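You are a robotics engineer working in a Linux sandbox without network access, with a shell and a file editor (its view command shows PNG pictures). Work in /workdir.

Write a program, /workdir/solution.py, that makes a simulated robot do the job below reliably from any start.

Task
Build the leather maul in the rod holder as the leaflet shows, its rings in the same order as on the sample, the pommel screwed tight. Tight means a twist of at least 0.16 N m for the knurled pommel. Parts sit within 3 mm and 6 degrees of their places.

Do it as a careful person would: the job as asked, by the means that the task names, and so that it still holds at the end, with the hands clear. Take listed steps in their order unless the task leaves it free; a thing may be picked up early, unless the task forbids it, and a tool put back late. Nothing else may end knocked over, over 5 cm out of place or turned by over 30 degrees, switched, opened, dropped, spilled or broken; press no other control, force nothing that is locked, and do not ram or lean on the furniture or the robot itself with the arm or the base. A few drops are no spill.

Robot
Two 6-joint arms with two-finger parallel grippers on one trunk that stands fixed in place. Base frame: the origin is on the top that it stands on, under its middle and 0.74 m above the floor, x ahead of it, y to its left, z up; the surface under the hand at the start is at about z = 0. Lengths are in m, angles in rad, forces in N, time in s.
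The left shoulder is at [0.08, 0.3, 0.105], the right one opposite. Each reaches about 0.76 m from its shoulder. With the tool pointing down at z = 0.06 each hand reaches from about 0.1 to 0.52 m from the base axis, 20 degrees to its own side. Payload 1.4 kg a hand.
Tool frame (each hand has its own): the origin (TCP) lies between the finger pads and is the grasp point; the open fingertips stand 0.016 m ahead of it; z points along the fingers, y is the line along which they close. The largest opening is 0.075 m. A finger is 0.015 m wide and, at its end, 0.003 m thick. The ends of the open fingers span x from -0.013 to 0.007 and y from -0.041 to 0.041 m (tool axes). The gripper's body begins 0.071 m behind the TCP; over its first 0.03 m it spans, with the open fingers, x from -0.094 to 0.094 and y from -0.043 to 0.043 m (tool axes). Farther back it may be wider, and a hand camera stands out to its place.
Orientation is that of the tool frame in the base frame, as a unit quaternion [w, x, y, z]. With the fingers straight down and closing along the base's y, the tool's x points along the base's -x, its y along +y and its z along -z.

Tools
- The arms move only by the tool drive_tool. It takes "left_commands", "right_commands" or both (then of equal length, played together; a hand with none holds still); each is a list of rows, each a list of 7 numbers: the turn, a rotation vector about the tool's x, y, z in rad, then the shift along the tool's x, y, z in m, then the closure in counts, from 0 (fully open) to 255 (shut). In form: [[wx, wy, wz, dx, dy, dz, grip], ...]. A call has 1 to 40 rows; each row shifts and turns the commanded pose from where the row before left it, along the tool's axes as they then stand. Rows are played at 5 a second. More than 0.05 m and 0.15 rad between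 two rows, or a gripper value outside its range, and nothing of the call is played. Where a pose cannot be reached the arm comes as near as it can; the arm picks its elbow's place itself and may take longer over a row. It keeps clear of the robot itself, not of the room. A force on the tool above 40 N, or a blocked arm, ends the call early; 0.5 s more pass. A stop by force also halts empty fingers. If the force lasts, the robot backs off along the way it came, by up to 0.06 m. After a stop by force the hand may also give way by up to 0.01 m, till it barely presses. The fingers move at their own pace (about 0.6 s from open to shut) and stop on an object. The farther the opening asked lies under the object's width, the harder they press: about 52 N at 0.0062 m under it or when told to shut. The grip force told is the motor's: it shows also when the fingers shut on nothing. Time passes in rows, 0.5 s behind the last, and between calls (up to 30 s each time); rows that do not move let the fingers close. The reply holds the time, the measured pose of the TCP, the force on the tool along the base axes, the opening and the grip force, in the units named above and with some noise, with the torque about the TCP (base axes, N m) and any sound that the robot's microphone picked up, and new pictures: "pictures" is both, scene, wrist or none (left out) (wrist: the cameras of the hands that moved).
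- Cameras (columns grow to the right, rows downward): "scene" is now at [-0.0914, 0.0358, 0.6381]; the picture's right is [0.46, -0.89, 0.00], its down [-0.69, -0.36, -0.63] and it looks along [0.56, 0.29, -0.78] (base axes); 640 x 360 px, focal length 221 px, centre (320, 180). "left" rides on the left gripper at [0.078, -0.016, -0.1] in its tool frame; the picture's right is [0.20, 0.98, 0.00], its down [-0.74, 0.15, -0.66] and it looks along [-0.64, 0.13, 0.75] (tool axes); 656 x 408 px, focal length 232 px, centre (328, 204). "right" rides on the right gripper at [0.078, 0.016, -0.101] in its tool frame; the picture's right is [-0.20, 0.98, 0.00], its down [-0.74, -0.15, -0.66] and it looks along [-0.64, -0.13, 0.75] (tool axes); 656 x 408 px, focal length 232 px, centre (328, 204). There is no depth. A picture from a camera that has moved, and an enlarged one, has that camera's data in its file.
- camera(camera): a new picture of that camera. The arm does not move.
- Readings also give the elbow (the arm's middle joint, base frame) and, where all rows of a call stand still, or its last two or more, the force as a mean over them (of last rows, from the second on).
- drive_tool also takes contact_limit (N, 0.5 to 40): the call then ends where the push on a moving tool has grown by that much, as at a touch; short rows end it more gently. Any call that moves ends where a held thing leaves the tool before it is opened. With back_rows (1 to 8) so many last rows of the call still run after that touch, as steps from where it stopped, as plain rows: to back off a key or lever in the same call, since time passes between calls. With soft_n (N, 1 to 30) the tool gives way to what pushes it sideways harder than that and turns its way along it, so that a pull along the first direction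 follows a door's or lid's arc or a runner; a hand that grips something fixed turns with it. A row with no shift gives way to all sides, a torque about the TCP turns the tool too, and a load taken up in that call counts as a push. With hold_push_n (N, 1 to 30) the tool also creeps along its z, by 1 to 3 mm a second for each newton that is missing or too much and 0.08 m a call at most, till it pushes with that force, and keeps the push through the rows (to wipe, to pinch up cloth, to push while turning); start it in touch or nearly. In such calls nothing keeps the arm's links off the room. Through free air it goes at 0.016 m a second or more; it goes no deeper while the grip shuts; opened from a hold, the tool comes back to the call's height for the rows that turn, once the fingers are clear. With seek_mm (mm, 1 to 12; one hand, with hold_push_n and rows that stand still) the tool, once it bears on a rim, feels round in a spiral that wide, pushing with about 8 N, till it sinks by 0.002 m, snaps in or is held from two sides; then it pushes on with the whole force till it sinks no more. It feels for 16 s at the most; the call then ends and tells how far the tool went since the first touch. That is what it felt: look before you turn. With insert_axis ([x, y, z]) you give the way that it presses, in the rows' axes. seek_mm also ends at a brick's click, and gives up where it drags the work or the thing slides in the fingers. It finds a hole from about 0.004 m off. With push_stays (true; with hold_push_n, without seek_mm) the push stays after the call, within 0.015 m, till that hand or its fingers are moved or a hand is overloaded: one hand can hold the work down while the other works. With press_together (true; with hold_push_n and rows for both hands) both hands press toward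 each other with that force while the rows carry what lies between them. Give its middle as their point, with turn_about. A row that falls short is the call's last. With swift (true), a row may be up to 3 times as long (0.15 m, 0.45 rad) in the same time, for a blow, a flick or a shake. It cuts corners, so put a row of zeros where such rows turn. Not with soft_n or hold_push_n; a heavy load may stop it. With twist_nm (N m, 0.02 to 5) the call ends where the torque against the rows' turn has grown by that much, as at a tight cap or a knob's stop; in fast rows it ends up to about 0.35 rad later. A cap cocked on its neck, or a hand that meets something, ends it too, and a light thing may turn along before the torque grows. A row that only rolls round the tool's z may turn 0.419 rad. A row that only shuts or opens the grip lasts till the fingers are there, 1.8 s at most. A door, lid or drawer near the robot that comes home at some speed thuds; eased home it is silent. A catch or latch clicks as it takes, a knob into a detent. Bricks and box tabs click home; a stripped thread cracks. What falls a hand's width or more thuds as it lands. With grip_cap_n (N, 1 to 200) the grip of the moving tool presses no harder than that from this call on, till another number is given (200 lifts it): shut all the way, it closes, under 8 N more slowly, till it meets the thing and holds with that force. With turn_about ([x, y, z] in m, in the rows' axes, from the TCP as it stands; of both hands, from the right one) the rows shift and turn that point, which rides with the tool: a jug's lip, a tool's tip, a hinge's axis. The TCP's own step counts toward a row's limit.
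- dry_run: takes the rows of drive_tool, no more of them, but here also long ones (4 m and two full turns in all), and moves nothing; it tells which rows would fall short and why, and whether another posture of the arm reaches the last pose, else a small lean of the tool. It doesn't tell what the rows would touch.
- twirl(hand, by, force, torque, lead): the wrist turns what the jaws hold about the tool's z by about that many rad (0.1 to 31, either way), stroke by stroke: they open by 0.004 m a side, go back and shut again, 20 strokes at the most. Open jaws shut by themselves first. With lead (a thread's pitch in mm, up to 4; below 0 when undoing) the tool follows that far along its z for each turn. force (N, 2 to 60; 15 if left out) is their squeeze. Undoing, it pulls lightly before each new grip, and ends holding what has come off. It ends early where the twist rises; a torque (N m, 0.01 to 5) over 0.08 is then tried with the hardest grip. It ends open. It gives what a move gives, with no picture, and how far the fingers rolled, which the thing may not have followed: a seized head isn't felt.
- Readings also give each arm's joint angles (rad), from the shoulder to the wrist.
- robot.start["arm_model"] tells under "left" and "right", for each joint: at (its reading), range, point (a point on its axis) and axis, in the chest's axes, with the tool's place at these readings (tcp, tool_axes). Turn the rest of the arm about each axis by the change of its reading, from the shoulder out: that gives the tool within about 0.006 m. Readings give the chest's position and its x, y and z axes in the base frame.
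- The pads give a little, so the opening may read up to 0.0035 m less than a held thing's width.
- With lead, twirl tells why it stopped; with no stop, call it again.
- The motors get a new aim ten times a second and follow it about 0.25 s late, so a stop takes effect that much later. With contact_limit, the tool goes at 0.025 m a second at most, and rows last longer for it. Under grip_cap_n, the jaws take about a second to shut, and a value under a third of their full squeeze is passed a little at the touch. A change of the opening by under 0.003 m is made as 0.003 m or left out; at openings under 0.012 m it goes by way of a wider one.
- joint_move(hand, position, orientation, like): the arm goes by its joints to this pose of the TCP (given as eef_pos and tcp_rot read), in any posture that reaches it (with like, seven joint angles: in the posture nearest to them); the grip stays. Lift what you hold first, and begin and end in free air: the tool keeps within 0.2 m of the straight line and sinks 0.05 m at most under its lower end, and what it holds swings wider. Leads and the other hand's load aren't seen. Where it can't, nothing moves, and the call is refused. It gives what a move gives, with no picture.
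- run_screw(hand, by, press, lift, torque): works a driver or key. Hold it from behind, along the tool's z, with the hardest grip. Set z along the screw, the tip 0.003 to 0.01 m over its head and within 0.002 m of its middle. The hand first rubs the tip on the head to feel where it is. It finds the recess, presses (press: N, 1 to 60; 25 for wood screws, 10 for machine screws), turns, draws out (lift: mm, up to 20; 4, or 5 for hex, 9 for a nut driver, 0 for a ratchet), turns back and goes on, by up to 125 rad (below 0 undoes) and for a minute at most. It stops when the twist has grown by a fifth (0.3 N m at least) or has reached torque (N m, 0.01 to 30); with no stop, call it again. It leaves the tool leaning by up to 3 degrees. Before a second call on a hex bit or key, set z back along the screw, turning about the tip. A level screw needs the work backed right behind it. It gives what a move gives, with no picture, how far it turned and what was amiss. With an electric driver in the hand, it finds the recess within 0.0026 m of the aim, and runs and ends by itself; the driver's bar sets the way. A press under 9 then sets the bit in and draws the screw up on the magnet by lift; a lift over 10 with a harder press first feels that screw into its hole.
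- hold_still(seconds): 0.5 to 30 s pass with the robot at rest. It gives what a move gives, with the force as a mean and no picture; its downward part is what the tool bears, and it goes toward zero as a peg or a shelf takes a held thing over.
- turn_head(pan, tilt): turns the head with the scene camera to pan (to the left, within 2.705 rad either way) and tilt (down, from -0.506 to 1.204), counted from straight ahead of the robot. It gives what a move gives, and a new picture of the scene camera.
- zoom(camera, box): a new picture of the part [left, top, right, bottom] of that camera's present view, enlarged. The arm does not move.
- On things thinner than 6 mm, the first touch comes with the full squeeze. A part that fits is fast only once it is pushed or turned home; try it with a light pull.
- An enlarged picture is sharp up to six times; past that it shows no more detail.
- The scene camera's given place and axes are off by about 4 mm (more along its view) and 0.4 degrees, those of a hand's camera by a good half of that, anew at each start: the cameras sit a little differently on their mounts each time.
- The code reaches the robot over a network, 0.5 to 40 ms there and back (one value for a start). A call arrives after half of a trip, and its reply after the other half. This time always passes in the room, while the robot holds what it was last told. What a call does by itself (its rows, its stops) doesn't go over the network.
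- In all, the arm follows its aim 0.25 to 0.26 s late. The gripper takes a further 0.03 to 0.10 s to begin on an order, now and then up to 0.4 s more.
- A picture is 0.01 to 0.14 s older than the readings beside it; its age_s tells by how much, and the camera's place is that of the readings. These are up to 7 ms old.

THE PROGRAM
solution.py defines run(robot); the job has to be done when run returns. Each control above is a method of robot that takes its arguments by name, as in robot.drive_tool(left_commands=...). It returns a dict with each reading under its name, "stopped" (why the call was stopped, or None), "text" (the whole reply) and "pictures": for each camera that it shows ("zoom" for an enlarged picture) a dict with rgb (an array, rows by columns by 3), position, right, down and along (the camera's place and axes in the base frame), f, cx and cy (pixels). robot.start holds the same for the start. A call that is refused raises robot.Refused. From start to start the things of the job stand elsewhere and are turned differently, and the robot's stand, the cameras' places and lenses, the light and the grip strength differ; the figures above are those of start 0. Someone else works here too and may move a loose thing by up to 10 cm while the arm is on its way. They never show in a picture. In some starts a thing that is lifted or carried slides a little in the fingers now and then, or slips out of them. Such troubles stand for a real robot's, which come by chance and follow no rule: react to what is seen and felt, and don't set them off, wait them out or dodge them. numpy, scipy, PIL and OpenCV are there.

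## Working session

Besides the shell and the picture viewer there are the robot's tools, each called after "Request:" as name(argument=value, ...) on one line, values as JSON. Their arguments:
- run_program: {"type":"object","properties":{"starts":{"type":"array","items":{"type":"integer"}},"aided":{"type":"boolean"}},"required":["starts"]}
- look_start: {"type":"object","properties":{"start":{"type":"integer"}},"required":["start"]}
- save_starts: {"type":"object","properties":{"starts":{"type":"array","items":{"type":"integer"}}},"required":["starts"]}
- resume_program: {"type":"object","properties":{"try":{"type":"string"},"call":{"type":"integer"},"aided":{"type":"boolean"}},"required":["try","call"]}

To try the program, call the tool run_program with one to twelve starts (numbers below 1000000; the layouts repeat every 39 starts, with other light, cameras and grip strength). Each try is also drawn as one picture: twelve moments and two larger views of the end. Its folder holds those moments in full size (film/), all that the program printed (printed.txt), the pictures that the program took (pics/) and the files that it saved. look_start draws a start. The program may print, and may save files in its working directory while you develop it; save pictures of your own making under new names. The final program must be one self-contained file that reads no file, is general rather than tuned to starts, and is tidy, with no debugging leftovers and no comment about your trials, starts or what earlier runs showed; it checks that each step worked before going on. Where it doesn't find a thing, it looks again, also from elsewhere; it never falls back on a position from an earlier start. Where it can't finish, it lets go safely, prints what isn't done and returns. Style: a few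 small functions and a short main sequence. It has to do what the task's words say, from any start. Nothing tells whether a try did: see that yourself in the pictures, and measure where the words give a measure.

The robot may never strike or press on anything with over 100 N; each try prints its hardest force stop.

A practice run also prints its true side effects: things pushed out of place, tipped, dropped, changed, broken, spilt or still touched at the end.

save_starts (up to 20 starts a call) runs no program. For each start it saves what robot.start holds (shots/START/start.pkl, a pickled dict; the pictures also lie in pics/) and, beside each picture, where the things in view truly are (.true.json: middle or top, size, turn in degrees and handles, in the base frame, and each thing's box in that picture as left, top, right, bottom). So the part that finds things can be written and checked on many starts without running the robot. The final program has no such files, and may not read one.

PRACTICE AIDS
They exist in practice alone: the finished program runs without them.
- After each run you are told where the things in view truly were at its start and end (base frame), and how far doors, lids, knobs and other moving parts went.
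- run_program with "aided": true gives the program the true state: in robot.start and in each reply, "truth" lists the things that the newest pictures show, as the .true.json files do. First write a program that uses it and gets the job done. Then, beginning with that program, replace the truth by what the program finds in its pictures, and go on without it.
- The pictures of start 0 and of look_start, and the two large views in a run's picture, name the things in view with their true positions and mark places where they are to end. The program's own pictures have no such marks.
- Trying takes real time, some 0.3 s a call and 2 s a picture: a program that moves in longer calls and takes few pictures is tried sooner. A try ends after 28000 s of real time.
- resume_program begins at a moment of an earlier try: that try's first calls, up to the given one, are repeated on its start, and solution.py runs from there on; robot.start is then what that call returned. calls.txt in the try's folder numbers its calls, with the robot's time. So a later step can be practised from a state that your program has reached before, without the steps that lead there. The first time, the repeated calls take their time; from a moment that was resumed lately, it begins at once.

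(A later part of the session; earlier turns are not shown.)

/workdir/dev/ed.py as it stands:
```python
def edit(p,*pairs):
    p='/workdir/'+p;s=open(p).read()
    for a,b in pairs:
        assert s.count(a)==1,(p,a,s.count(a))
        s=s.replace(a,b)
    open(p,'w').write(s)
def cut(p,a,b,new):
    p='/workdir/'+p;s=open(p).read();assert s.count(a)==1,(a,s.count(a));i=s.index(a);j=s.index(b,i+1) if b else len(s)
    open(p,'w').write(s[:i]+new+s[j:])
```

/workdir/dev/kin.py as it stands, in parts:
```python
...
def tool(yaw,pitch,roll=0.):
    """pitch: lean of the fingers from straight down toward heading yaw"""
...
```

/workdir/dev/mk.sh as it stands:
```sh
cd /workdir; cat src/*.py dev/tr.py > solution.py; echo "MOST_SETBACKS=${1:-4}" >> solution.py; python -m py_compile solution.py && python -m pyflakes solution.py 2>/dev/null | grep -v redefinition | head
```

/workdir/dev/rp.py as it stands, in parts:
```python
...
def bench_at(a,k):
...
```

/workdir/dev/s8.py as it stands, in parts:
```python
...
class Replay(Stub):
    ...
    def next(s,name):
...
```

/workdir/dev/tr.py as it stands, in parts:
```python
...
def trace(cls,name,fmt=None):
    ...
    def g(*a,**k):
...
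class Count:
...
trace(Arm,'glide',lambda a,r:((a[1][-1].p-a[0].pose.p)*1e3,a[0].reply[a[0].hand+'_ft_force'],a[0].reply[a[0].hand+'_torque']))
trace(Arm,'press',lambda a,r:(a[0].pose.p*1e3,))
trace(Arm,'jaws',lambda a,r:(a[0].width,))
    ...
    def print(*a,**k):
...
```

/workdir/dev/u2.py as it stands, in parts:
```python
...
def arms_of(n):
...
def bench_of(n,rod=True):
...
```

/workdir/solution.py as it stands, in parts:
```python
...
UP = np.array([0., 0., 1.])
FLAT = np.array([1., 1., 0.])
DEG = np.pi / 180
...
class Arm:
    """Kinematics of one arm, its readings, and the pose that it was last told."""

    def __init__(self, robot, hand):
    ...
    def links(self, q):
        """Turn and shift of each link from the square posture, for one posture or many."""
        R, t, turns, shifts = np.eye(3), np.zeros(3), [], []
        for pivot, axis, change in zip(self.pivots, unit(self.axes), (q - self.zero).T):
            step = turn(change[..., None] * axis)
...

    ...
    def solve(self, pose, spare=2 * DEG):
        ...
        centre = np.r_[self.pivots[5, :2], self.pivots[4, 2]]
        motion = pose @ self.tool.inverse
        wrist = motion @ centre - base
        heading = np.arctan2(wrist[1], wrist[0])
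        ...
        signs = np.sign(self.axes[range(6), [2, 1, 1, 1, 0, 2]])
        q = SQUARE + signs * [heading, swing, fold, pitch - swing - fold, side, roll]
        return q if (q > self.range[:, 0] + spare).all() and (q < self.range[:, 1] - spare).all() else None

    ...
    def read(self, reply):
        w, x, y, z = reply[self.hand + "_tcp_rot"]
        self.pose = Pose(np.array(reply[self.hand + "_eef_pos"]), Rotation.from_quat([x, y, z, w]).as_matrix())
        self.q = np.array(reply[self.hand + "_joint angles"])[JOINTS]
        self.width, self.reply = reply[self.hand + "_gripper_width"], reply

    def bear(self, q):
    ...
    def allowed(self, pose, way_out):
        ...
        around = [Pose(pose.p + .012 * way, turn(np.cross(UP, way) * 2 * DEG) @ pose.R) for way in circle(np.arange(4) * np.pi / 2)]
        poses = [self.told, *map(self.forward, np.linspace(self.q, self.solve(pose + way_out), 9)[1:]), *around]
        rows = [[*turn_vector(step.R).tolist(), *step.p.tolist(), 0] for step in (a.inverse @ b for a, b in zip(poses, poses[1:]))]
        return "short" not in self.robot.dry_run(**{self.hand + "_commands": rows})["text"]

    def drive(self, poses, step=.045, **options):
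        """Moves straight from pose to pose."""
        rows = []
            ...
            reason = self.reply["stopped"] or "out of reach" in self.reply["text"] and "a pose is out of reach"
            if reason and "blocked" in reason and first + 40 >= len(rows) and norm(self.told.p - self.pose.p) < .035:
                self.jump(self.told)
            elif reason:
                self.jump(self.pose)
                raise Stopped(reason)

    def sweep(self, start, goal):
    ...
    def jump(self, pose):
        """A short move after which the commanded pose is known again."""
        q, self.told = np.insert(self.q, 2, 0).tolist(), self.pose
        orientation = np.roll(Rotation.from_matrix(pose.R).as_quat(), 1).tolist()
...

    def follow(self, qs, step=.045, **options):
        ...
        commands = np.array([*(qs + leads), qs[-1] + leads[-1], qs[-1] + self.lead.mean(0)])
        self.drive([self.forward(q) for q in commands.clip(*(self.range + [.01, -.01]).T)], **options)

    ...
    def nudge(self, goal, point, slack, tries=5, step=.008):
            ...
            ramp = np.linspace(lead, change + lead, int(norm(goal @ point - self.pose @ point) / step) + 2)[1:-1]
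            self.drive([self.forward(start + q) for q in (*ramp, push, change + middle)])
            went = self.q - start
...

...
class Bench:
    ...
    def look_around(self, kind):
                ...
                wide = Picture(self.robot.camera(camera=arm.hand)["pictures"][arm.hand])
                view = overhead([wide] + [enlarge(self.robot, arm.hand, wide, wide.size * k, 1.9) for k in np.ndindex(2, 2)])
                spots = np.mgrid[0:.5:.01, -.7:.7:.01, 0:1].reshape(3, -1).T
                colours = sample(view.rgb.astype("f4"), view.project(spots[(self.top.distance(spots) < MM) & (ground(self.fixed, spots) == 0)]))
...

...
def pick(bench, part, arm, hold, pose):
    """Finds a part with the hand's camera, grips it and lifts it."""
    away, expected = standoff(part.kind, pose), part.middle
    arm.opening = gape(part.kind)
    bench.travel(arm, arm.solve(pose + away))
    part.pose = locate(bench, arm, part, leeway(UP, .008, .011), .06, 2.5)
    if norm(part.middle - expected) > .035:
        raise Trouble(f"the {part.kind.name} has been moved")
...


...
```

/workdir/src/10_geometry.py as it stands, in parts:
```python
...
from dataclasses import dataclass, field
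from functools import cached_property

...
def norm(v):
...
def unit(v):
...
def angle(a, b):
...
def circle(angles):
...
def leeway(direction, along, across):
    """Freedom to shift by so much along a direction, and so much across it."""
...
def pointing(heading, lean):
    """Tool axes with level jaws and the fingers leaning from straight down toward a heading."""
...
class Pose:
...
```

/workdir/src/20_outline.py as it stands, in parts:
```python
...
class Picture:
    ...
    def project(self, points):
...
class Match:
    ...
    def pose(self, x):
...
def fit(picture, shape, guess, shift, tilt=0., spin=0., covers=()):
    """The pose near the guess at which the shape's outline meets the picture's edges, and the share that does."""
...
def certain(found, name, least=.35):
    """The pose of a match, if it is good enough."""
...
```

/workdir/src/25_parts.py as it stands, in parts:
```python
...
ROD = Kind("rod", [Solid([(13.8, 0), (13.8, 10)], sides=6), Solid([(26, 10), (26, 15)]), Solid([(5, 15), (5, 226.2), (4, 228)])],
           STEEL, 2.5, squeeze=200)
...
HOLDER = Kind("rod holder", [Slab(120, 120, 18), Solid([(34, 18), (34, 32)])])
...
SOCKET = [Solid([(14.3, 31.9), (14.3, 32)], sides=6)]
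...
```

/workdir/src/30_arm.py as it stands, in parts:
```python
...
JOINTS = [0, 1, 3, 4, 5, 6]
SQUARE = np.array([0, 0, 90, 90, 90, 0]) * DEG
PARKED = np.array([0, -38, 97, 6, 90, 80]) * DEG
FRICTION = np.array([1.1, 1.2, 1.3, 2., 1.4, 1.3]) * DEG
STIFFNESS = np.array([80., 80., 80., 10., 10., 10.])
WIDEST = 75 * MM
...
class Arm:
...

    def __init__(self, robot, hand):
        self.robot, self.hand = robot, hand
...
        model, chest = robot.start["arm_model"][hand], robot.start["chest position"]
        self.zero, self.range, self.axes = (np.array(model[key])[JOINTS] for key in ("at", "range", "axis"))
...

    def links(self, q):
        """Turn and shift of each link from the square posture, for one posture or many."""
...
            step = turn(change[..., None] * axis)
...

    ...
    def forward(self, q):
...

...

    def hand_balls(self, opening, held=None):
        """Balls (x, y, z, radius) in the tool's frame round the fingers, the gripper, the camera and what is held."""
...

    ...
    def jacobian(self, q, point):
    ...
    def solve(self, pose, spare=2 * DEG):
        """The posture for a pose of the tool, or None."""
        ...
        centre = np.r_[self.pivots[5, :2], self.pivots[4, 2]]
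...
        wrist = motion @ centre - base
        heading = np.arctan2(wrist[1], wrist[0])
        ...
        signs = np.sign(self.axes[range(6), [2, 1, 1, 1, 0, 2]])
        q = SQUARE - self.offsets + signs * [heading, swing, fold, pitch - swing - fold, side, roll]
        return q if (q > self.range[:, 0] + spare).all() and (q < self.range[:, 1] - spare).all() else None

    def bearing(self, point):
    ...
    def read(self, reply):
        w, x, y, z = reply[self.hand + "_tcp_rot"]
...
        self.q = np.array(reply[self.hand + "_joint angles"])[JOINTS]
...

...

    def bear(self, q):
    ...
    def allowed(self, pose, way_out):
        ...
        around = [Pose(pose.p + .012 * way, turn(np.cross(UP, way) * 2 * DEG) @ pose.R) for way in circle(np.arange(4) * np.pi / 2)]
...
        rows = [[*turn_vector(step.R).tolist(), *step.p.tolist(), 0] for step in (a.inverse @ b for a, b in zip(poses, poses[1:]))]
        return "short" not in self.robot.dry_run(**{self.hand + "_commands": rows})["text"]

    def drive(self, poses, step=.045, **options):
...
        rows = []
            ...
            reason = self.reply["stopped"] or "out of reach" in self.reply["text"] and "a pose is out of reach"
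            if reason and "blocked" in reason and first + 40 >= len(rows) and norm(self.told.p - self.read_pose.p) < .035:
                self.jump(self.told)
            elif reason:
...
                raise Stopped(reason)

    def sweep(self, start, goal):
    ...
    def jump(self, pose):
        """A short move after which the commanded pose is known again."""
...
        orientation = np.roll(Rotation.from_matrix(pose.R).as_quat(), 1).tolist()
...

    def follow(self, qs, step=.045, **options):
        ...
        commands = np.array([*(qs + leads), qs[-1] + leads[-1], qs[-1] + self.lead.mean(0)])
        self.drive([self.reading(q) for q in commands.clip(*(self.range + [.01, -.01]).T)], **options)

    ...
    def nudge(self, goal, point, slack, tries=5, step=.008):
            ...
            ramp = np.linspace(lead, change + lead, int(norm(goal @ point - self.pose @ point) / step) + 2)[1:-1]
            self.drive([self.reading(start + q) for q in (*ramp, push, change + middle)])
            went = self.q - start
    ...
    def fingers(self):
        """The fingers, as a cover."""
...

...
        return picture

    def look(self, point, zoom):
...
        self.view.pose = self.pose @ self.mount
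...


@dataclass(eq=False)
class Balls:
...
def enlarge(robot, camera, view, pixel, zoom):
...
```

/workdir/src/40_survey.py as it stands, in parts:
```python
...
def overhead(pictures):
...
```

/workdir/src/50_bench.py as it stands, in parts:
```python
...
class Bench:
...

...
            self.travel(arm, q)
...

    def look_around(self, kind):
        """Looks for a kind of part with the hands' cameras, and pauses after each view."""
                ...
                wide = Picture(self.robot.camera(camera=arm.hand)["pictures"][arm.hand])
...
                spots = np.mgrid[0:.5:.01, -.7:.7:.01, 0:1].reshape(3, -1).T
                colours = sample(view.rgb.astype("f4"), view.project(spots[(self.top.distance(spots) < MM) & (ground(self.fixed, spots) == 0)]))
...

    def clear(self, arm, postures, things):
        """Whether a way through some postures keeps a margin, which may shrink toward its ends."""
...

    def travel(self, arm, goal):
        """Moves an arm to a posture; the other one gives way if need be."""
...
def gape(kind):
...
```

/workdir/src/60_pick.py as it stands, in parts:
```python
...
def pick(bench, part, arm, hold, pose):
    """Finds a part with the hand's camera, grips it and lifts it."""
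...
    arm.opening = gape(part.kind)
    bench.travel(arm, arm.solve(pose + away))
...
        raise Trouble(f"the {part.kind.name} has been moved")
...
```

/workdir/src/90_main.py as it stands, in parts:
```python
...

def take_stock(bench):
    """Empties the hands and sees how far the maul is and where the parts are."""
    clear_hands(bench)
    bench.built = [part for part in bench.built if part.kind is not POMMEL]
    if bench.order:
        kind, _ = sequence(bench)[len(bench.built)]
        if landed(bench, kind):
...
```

```bash
cd /workdir/dev
python - <<'E'
from ed import *
edit('src/30_arm.py',
('''    """Kinematics of one arm, its readings, and the pose that it was last told."""
''','''    """One arm: its kinematics, how far its joints and its base stand from their readings, and what it was last told."""
'''),
('''        self.robot, self.hand = robot, hand
''','''        self.robot, self.hand = robot, hand
        self.offsets, self.shift, self.doubt = np.zeros(6), np.zeros(3), np.diag([2 * DEG] * 6 + [.006, .006, 0]) ** 2
'''),
('''        R, t, turns, shifts = np.eye(3), np.zeros(3), [], []
        for pivot, axis, change in zip(self.pivots, unit(self.axes), (q - self.zero).T):''',
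'''        R, t, turns, shifts = np.eye(3), self.shift, [], []
        for pivot, axis, change in zip(self.pivots, unit(self.axes), (q + self.offsets - self.zero).T):'''),
('''    def hand_balls(self''','''    def reading(self, q):
        """The tool's pose as the robot reads it in a posture."""
        return self.forward(q - self.offsets) + -self.shift

    def hand_balls(self'''),
('''        motion = pose @ self.tool.inverse
''','''        motion = (pose + -self.shift) @ self.tool.inverse
'''),
('''        q = SQUARE + signs *''','''        q = SQUARE - self.offsets + signs *'''),
('''        self.pose = Pose(np.array(reply[self.hand + "_eef_pos"]), Rotation.from_quat([x, y, z, w]).as_matrix())
        self.q = np.array(reply[self.hand + "_joint angles"])[JOINTS]
        self.width, self.reply = reply[self.hand + "_gripper_width"], reply
''','''        self.read_pose = Pose(np.array(reply[self.hand + "_eef_pos"]), Rotation.from_quat([x, y, z, w]).as_matrix())
        self.q = np.array(reply[self.hand + "_joint angles"])[JOINTS]
        self.mend = self.forward(self.q) @ self.reading(self.q).inverse
        self.pose, self.width, self.reply = self.mend @ self.read_pose, reply[self.hand + "_gripper_width"], reply

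    def learn(self, seen, true):
        """Mends the kinematics by a level thing that is seen off its true place, and gives it as it is then seen."""
        from_tool, miss = self.pose.inverse @ seen, np.r_[true.p - seen.p, np.cross(seen.axis, true.axis)[:2]]
        slopes = np.c_[self.jacobian(self.q, seen.p), np.eye(6, 3)][:5]
        trust = np.linalg.inv(slopes @ self.doubt @ slopes.T + np.diag([.006, .006, .003, DEG, DEG]) ** 2)
        if miss @ trust @ miss < 30 and true.axis[2] > .999:
            gain = self.doubt @ slopes.T @ trust
            self.offsets, self.shift = np.split(np.r_[self.offsets, self.shift] + gain @ miss, [6])
            self.doubt -= gain @ slopes @ self.doubt
            self.read(self.reply)
        return self.pose @ from_tool
'''),
('''        poses = [self.told, *map(self.forward, np.linspace(self.q, self.solve(pose + way_out), 9)[1:]), *around]
''','''        q = self.solve(pose + way_out)
        as_read = self.reading(q) @ self.forward(q).inverse
        poses = [self.told, *map(self.reading, np.linspace(self.q, q, 9)[1:]), *(as_read @ pose for pose in around)]
'''),
('''        """Moves straight from pose to pose."""''','''        """Moves straight from pose to pose, as the robot reads them."""'''),
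('''norm(self.told.p - self.pose.p) < .035''','''norm(self.told.p - self.read_pose.p) < .035'''),
('''                self.jump(self.pose)
                raise''','''                self.jump(self.read_pose)
                raise'''),
('''        q, self.told = np.insert(self.q, 2, 0).tolist(), self.pose''','''        q, self.told = np.insert(self.q, 2, 0).tolist(), self.read_pose'''),
('''[self.forward(q) for q in commands.clip''','''[self.reading(q) for q in commands.clip'''),
('''[self.forward(start + q) for q''','''[self.reading(start + q) for q'''),
('''        self.jump(self.pose)

    def jaws''','''        self.jump(self.read_pose)

    def jaws'''),
('''    def look(self, point, zoom):
        """An enlarged picture of a point from the hand's camera, placed so that the fingers are where they are read."""
        self.view.pose = self.pose @ self.mount
        picture = enlarge(self.robot, self.hand, self.view, self.view.project(point), zoom)
        picture.pose += self.pose.R @ -self.mount_error
        return picture
''','''    def mended(self, picture):
        """A picture from the hand's camera, with that camera in its true place."""
        picture.pose = self.mend @ picture.pose + self.pose.R @ -self.mount_error
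        return picture

    def look(self, point, zoom):
        """An enlarged picture of a point."""
        self.view.pose = self.pose @ self.mount
        return self.mended(enlarge(self.robot, self.hand, self.view, self.view.project(point), zoom))
'''))
edit('src/50_bench.py',
('''                view = overhead([wide] + [enlarge(self.robot, arm.hand, wide, wide.size * k, 1.9) for k in np.ndindex(2, 2)])
''','''                quarters = [enlarge(self.robot, arm.hand, wide, wide.size * k, 1.9) for k in np.ndindex(2, 2)]
                view = overhead([arm.mended(picture) for picture in (wide, *quarters)])
'''),
('''    def look_around(self, kind):''','''    def calibrate(self, arm):
        """Shows an arm the holder from two sides, so that it learns how far its readings are off."""
        holder, things = self.holder, self.obstacles(arm, parked=True)
        aims = [pointing(arm.bearing(holder.middle) + yaw * DEG, lean * DEG) for yaw in range(-40, 41, 20) for lean in range(0, 46, 15)]
        qs = [q for q in (arm.solve(Pose(holder.middle - R[:, 2] * .15, R), 10 * DEG) for R in aims) if q is not None]
        qs = [q for q in qs if self.gaps(arm, q, WIDEST, None, things).min() > .03 and self.gaps(arm, q, WIDEST, None, things)[:-1].min() > .05]
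        for q in max(itertools.combinations(qs, 2), key=lambda pair: norm(pair[0] - pair[1]), default=qs):
            self.travel(arm, q)
            picture = arm.look(holder.middle, 1.4)
            guesses = [holder.pose + shift for shift in (0 * UP, *.022 * circle(np.arange(4) * np.pi / 2) @ arm.pose.R.T)]
            fits = [fit(picture, HOLDER.shape + SOCKET, guess, .012, .06, .05, [arm.fingers()]) for guess in guesses]
            arm.learn(certain(max(fits, key=lambda pair: pair[1]), HOLDER.name, .45), holder.pose)

    def look_around(self, kind):'''))
edit('src/60_pick.py',
('''    away, expected = standoff(part.kind, pose), part.middle
''','''    away, expected = standoff(part.kind, pose), part.pose
'''),
('''    part.pose = locate(bench, arm, part, leeway(UP, .008, .011), .06, 2.5)
    if norm(part.middle - expected) > .035:''','''    part.pose = arm.learn(locate(bench, arm, part, leeway(UP, .008, .011), .06, 2.5), expected)
    if norm(part.pose.p - expected.p) > .035:'''))
edit('src/90_main.py',
('''    take_stock(bench)
    for kind, name''','''    take_stock(bench)
    for arm in bench.arms:
        if not arm.offsets.any():
            with suppress(Trouble):
                bench.calibrate(arm)
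    for kind, name'''))
E
cat > /tmp/t2.py <<'E'
import sys;sys.path.insert(0,'/workdir/dev')
from rp import *
import u2
for n in range(39):
    b=bench_of(n);o=[]
    for arm in b.arms:
        Q=[]
        def tr(arm,q): Q.append((q,b.route(arm,q,b.obstacles(arm)) is not None))
        b.travel=tr
        def lk(*a): return None
        arm.look=lk;u2.fit=lambda p,s,g,*a:(g,1.);arm.learn=lambda *a:0
        b.calibrate(arm)
        o+=[f"{arm.hand[0]} r{norm((arm.forward(q).p-arm.pivots[0])*FLAT):.2f} L{angle(arm.forward(q).axis,-UP)/DEG:.0f} roll{q[5]/DEG:.0f} {'' if ok else 'NOROUTE'}" for q,ok in Q]
    if n%3==0 or len(o)<4 or 'NOR' in ''.join(o): print(n,b.holder.pose.p[:2],'|'.join(o))
E
python /tmp/t2.py
```

```text
0 [0.26 0.22] l r0.17 L30 roll-69 |l r0.17 L30 roll69 |r r0.48 L45 roll47 |r r0.50 L30 roll-45 
3 [0.31 0.11] l r0.25 L45 roll-70 |l r0.25 L45 roll70 |r r0.43 L30 roll47 |r r0.41 L45 roll-51 
6 [0.31 0.15] l r0.22 L45 roll-78 |l r0.22 L45 roll78 |r r0.44 L45 roll49 |r r0.44 L45 roll-49 
9 [0.31 0.16] l r0.22 L45 roll-78 |l r0.22 L45 roll78 |r r0.44 L45 roll49 |r r0.44 L45 roll-49 
12 [0.31 0.16] l r0.22 L45 roll-78 |l r0.22 L45 roll78 |r r0.45 L45 roll49 |r r0.45 L45 roll-49 
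15 [0.31 0.17] l r0.22 L45 roll-78 |l r0.22 L45 roll78 |r r0.46 L45 roll48 |r r0.46 L45 roll-48 
18 [0.32 0.15] l r0.23 L45 roll-75 |l r0.23 L45 roll75 |r r0.45 L45 roll49 |r r0.45 L45 roll-49 
21 [0.31 0.16] l r0.26 L15 roll-45 |l r0.22 L45 roll78 |r r0.44 L45 roll49 |r r0.44 L45 roll-49 
24 [0.31 0.16] l r0.22 L45 roll-78 |l r0.22 L45 roll78 |r r0.44 L45 roll49 |r r0.44 L45 roll-49 
27 [0.3  0.16] l r0.21 L45 roll-79 |l r0.21 L45 roll79 |r r0.44 L45 roll49 |r r0.44 L45 roll-49 
30 [ 0.32 -0.14] l r0.44 L45 roll-49 |l r0.44 L45 roll49 |r r0.24 L45 roll73 |r r0.24 L45 roll-73 
33 [0.3  0.16] l r0.21 L45 roll-79 |l r0.21 L45 roll79 |r r0.44 L45 roll49 |r r0.44 L45 roll-49 
36 [0.26 0.2 ] l r0.17 L30 roll-68 |l r0.17 L30 roll68 |r r0.47 L45 roll48 |r r0.47 L45 roll-48 
```

```bash
cd /workdir/dev && python - <<'E'
from ed import *
edit('src/50_bench.py',('for yaw in range(-40, 41, 20) for lean in range(0, 46, 15)]','for yaw in (-20, 0, 20) for lean in (0, 15, 30, 45)]'))
E
python /tmp/t2.py | awk 'NR%4==1 || /NOR/'; cat > /tmp/t3.py <<'E'
import sys;sys.path.insert(0,'/workdir/dev')
from rp import *
for a in('39_170','39_192','39_191'):
    b=bench_at(a,0);rod=[t for t in b.loose if t.kind is ROD];print(a,rod[0].pose.p,rod[0].pose.axis)
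    for arm in b.arms: arm.q=PARKED.copy()
    for part,arm,hold,pose in picks(b,rod,serving(b,ROD))[:7]:
        arm.opening=gape(ROD);q=arm.solve(pose+standoff(ROD,pose));T=b.obstacles(arm);g=b.gaps(arm,q,arm.opening,None,T)[:,0];k=g.argmin()
        print(arm.hand,'lean %.0f head %.0f'%(angle(pose.axis,-UP)/DEG,np.arctan2(pose.axis[1],pose.axis[0])/DEG),(q/DEG).round(),[((T[k].kind.name if k<len(T)-1 else 'self'),round(g[k]*1e3)) for k in g.argsort()[:3]],b.route(arm,q,T) is not None)
E
python /tmp/t3.py
```

```text
0 [0.26 0.22] l r0.18 L15 roll-23 |l r0.15 L30 roll37 |r r0.46 L45 roll22 |r r0.49 L30 roll-22 
12 [0.31 0.16] l r0.22 L30 roll-29 |l r0.19 L45 roll41 |r r0.45 L30 roll23 |r r0.42 L45 roll-23 
24 [0.31 0.16] l r0.22 L30 roll-30 |l r0.19 L45 roll42 |r r0.45 L30 roll23 |r r0.42 L45 roll-23 
36 [0.26 0.2 ] l r0.19 L15 roll-23 |l r0.15 L30 roll37 |r r0.47 L30 roll22 |r r0.44 L45 roll-22 
39_170 [0.16 0.   0.  ] [ 0. -0.  1.]
right lean 62 head 59 [ 91. -48. 158.  12. 119.  17.] [('bench', 43), ('base plate', 44), ('rod', 45)] True
right lean 62 head 74 [ 70. -54. 161.  11.  87.  -2.] [('self', 24), ('base plate', 38), ('bench', 43)] True
right lean 62 head 59 [ 91. -48. 160.  10. 119.  17.] [('bench', 35), ('base plate', 36), ('rod', 45)] True
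right lean 62 head 59 [ 91. -48. 157.  14. 119.  17.] [('rod', 45), ('self', 47), ('base plate', 51)] True
left lean 62 head -46 [103. -36. 150.  20. 137.  35.] [('rod', 45), ("post's foot", 47), ('bench', 52)] True
right lean 62 head 74 [ 70. -54. 159.  13.  87.  -2.] [('self', 23), ('rod', 45), ('base plate', 46)] True
right lean 62 head 44 [104. -32. 150.  19. 140.  40.] [("post's foot", 38), ('bench', 43), ('rod', 45)] False
39_192 [ 0.49 -0.02  0.03] [ 0.01 -1.   -0.09]
right lean 37 head 66 [  7.  22. 103.  34.  59.  99.] [('rod', 45), ('leather ring', 46), ('bench', 56)] True
right lean 33 head 89 [ 6. 36. 79. 61. 57. 97.] [('rod', 45), ('shelf', 50), ('leather ring', 55)] True
right lean 37 head 66 [  6.  22. 103.  35.  59.  98.] [('rod', 45), ('leather ring', 45), ('bench', 55)] True
right lean 37 head 66 [  8.  22. 103.  34.  60. 100.] [('rod', 45), ('leather ring', 47), ('bench', 57)] True
right lean 33 head 89 [ 7. 36. 79. 60. 57. 98.] [('rod', 45), ('shelf', 50), ('leather ring', 56)] True
right lean 33 head 89 [ 5. 36. 79. 61. 57. 96.] [('rod', 45), ('shelf', 50), ('leather ring', 55)] False
right lean 31 head 61 [  9.  20. 101.  38.  66. 101.] [('rod', 48), ('leather ring', 49), ('bench', 59)] TrueTraceback (most recent call last):
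  File "/tmp/t3.py", line 4, in <module>
    b=bench_at(a,0);rod=[t for t in b.loose if t.kind is ROD];print(a,rod[0].pose.p,rod[0].pose.axis)
                                                                      ~~~^^^
IndexError: list index out of range
```

```bash
cd /workdir/dev && cat > /tmp/t3.py <<'E'
import sys,time;sys.path.insert(0,'/workdir/dev')
from rp import *
def route2(self,arm,goal,things):
    lifts=[np.array([0,-a,b,0,0,0]) for a,b in ((0,0),(.25,0),(.5,0),(.8,.3),(.3,-.3),(.6,-.6))]
    ways=[[arm.q,*np.clip([arm.q+a,goal+b],arm.range[:,0]+.06,arm.range[:,1]-.06),goal] for a in lifts for b in lifts]
    ways.sort(key=lambda way: sum(map(span, way, way[1:])))
    return next((way[1:] for way in ways if self.clear(arm, way, things)), None)
for a in('39_170','39_192'):
    b=bench_at(a,0);rod=[t for t in b.loose if t.kind is ROD]
    for arm in b.arms: arm.q=PARKED.copy()
    for part,arm,hold,pose in picks(b,rod,serving(b,ROD))[:14]:
        arm.opening=gape(ROD);q=arm.solve(pose+standoff(ROD,pose));T=b.obstacles(arm)
        t=time.time();w=b.route(arm,q,T);t1=time.time();w2=route2(b,arm,q,T);L=lambda w:w and round(sum(map(span,[arm.q]+w,w)),2)
        qs=np.linspace(arm.q,q,30);g=b.gaps(arm,qs,arm.opening,None,T);k=g.min(1).argmin()
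        print(arm.hand,(q/DEG).round(),L(w),L(w2),'%.1f %.1f'%(t1-t,time.time()-t1),getattr(getattr((T+[0])[k],'kind',0),'name','self'),g.min().round(3),g[k].argmin())
E
python /tmp/t3.py
```

```text
right [ 91. -48. 158.  12. 119.  17.] 0.91 None 1.4 0.4 rod 0.007 25
right [ 70. -54. 161.  11.  87.  -2.] 0.75 None 1.0 0.4 rod 0.024 26
right [ 91. -48. 160.  10. 119.  17.] 0.91 0.99 1.5 0.0 rod 0.006 25
right [ 91. -48. 157.  14. 119.  17.] 0.91 None 1.5 0.4 rod 0.008 25
left [103. -36. 150.  20. 137.  35.] 1.03 None 1.8 0.4 rod -0.008 25
right [ 70. -54. 159.  13.  87.  -2.] 0.74 None 1.0 0.4 self 0.023 29
right [104. -32. 150.  19. 140.  40.] None 1.05 2.7 0.0 rod -0.01 24
right [ 39. -30. 146.  24.  37. -45.] 0.55 0.55 0.0 0.0 rod 0.043 28
right [ 70. -54. 162.   9.  87.  -2.] 0.74 0.85 0.9 0.0 rod 0.024 26
right [ 50. -46. 156.  14.  56. -21.] 0.59 0.59 0.0 0.0 self 0.033 29
left [103. -36. 152.  18. 137.  35.] 1.03 None 1.8 0.4 rod -0.009 24
right [104. -32. 152.  17. 140.  40.] None 1.05 2.5 0.0 rod -0.011 24
left [ 38. -26. 144.  29.  35. -50.] 0.55 0.55 0.0 0.0 rod 0.044 28
right [104. -33. 148.  22. 140.  40.] 1.04 1.05 1.9 0.0 rod -0.009 24
right [  7.  22. 103.  34.  59.  99.] 0.77 None 0.7 0.3 shelf -0.052 10
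right [ 6. 36. 79. 61. 57. 97.] 1.26 None 1.0 0.4 shelf -0.057 11
right [  6.  22. 103.  35.  59.  98.] 0.77 None 0.8 0.3 shelf -0.051 10
right [  8.  22. 103.  34.  60. 100.] 0.78 None 0.7 0.3 shelf -0.051 10
right [ 7. 36. 79. 60. 57. 98.] 1.26 None 1.0 0.4 shelf -0.057 11
right [ 5. 36. 79. 61. 57. 96.] None None 1.2 0.4 shelf -0.057 11
right [  9.  20. 101.  38.  66. 101.] 0.77 None 0.7 0.3 shelf -0.05 10
right [ 10.  20. 101.  37.  66. 102.] 0.77 None 0.8 0.3 shelf -0.049 10
right [ 8. 36. 76. 64. 63. 98.] None None 1.2 0.4 shelf -0.057 12
right [ 9. 36. 75. 64. 63. 99.] None None 1.1 0.4 shelf -0.058 12
right [ 11.  20. 101.  37.  67. 103.] 0.77 None 0.8 0.3 shelf -0.049 10
right [ 10.  36.  75.  63.  63. 101.] None None 1.1 0.4 shelf -0.059 12
```

```bash
cd /workdir/dev && python - <<'E'
from ed import *
cut('src/50_bench.py','    def clear(self','    def travel','''    def clear(self, arm, start, goal, things):
        """Whether the way that is straight in the joints keeps a margin, which may shrink toward its ends."""
        along = np.linspace(0, span(start, goal), int(span(start, goal) / .02) + 2)
        gaps = self.gaps(arm, np.linspace(start, goal, len(along)), max(arm.opening, arm.width), arm.held, things)
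        ramps = np.minimum(gaps[:, :1] + .12 * along, gaps[:, -1:] + .12 * along[::-1])
        return (gaps >= np.minimum(ramps - .003, .025)).all()

    def route(self, arm, goal, things):
        """Postures that lead to a goal: straight, or by way of one or two others."""
        if self.clear(arm, arm.q, goal, things):
            return [goal]
        shares, spreads = self.random.random((2, 500, 1))
        qs = arm.q + shares * (goal - arm.q) + spreads * self.random.normal(size=(500, 6)) * [.45, .6, .6, .6, .45, .6]
        qs = qs.clip(arm.range[:, 0] + .06, arm.range[:, 1] - .06)
        qs = np.vstack([arm.q, goal, PARKED, qs[self.gaps(arm, qs, max(arm.opening, arm.width), arm.held, things).min(0) > .028]])
        clear = cache(lambda i, j: i == j or self.clear(arm, qs[i], qs[j], things))
        lengths = span(arm.q, qs)[:, None] + span(qs[:, None], qs) + span(qs, goal) - .08 * np.eye(len(qs))
        for i, j in zip(*np.unravel_index(np.argsort(lengths, None), lengths.shape)):
            if clear(0, i) and clear(j, 1) and clear(i, j):
                return [qs[i], qs[j], goal]
            if clear.cache_info().misses > 1500:
                return None

''')
edit('src/10_geometry.py',('from functools import cached_property','from functools import cache, cached_property'))
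E
cat > /tmp/t3.py <<'E'
import sys,time;sys.path.insert(0,'/workdir/dev')
from rp import *
for a in('39_170','39_192'):
    b=bench_at(a,0);rod=[t for t in b.loose if t.kind is ROD]
    for arm in b.arms: arm.q=PARKED.copy()
    for part,arm,hold,pose in picks(b,rod,serving(b,ROD))[:14]:
        arm.opening=gape(ROD);q=arm.solve(pose+standoff(ROD,pose));T=b.obstacles(arm)
        t=time.time();w=b.route(arm,q,T);t1=time.time();L=lambda w:w and round(sum(map(span,[arm.q]+w,w)),2)
        print(L(w),'%.1fs'%(t1-t),end=' | ')
E
python /tmp/t3.py; python --version
```

```text
0.9 1.6s | 0.72 0.6s | 0.89 1.5s | 0.89 1.9s | 0.93 6.1s | 0.71 0.6s | 1.01 3.0s | 0.55 0.0s | 0.73 0.8s | 0.59 0.0s | 0.98 1.9s | 1.05 4.5s | 0.55 0.0s | 0.98 1.7s | 0.79 6.3s | None 8.0s | 0.63 3.4s | 0.68 5.2s | 0.91 6.7s | 0.84 5.2s | 0.69 3.1s | None 7.1s | 0.87 3.9s | 0.95 3.1s | 0.7 6.0s | 0.96 4.8s | Python 3.13.15
```

```bash
cd /workdir/dev && python - <<'E'
from ed import *
edit('src/50_bench.py',
('''        shares, spreads = self.random.random((2, 500, 1))
        qs = arm.q + shares * (goal - arm.q) + spreads * self.random.normal(size=(500, 6)) * [.45, .6, .6, .6, .45, .6]
        qs = qs.clip(arm.range[:, 0] + .06, arm.range[:, 1] - .06)
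''','''        shares, pulls, spreads = self.random.random((3, 300, 1))
        qs = arm.q + shares * (goal - arm.q)
        qs[:, 1:] += (2 * pulls - .7).clip(0, 1) * (TUCKED - qs)[:, 1:]
        qs += spreads * self.random.normal(size=qs.shape) * [.45, .5, .5, .5, .4, .5]
        qs = qs.clip(arm.range[:, 0] + .06, arm.range[:, 1] - .06)
'''))
edit('src/30_arm.py',('''FRICTION =''','''TUCKED = np.array([0, -30, 105, 50, 90, 0]) * DEG
FRICTION ='''))
E
python /tmp/t3.py; python -c "
from rp import *
a=arms_of(0)[0];p=a.forward(TUCKED);print(p.p,p.axis)"
```

```text
0.94 1.4s | 0.72 0.3s | 1.16 2.8s | 0.86 0.4s | 1.09 2.4s | 0.73 0.4s | 1.01 1.2s | 0.55 0.0s | 0.73 0.4s | 0.59 0.0s | 1.02 1.5s | 1.02 1.4s | 0.55 0.0s | 1.01 1.2s | 0.7 1.5s | 0.91 2.4s | 0.75 1.8s | 0.72 1.4s | 0.91 3.1s | 0.91 1.7s | 0.69 1.5s | 0.68 1.1s | 0.95 2.8s | 0.91 1.8s | 0.76 1.5s | 0.93 1.8s | [0.34 0.3  0.28] [ 0.82  0.   -0.57]
```

```bash
cd /workdir && python - <<'E'
import sys;sys.path.insert(0,'dev')
from ed import *
edit('dev/tr.py',("trace(Arm,'press'","trace(Arm,'learn',lambda a,r:(a[0].hand,'miss',(a[2].p-a[1].p)*1e3,'%.1f'%(angle(a[1].axis,a[2].axis)/DEG),'->',(a[2].p-r.p)*1e3,(a[0].offsets/DEG).round(1),(a[0].shift[:2]*1e3).round()))\ntrace(Arm,'press'"))
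E
sh dev/mk.sh 7
```

```text
(no output)
```

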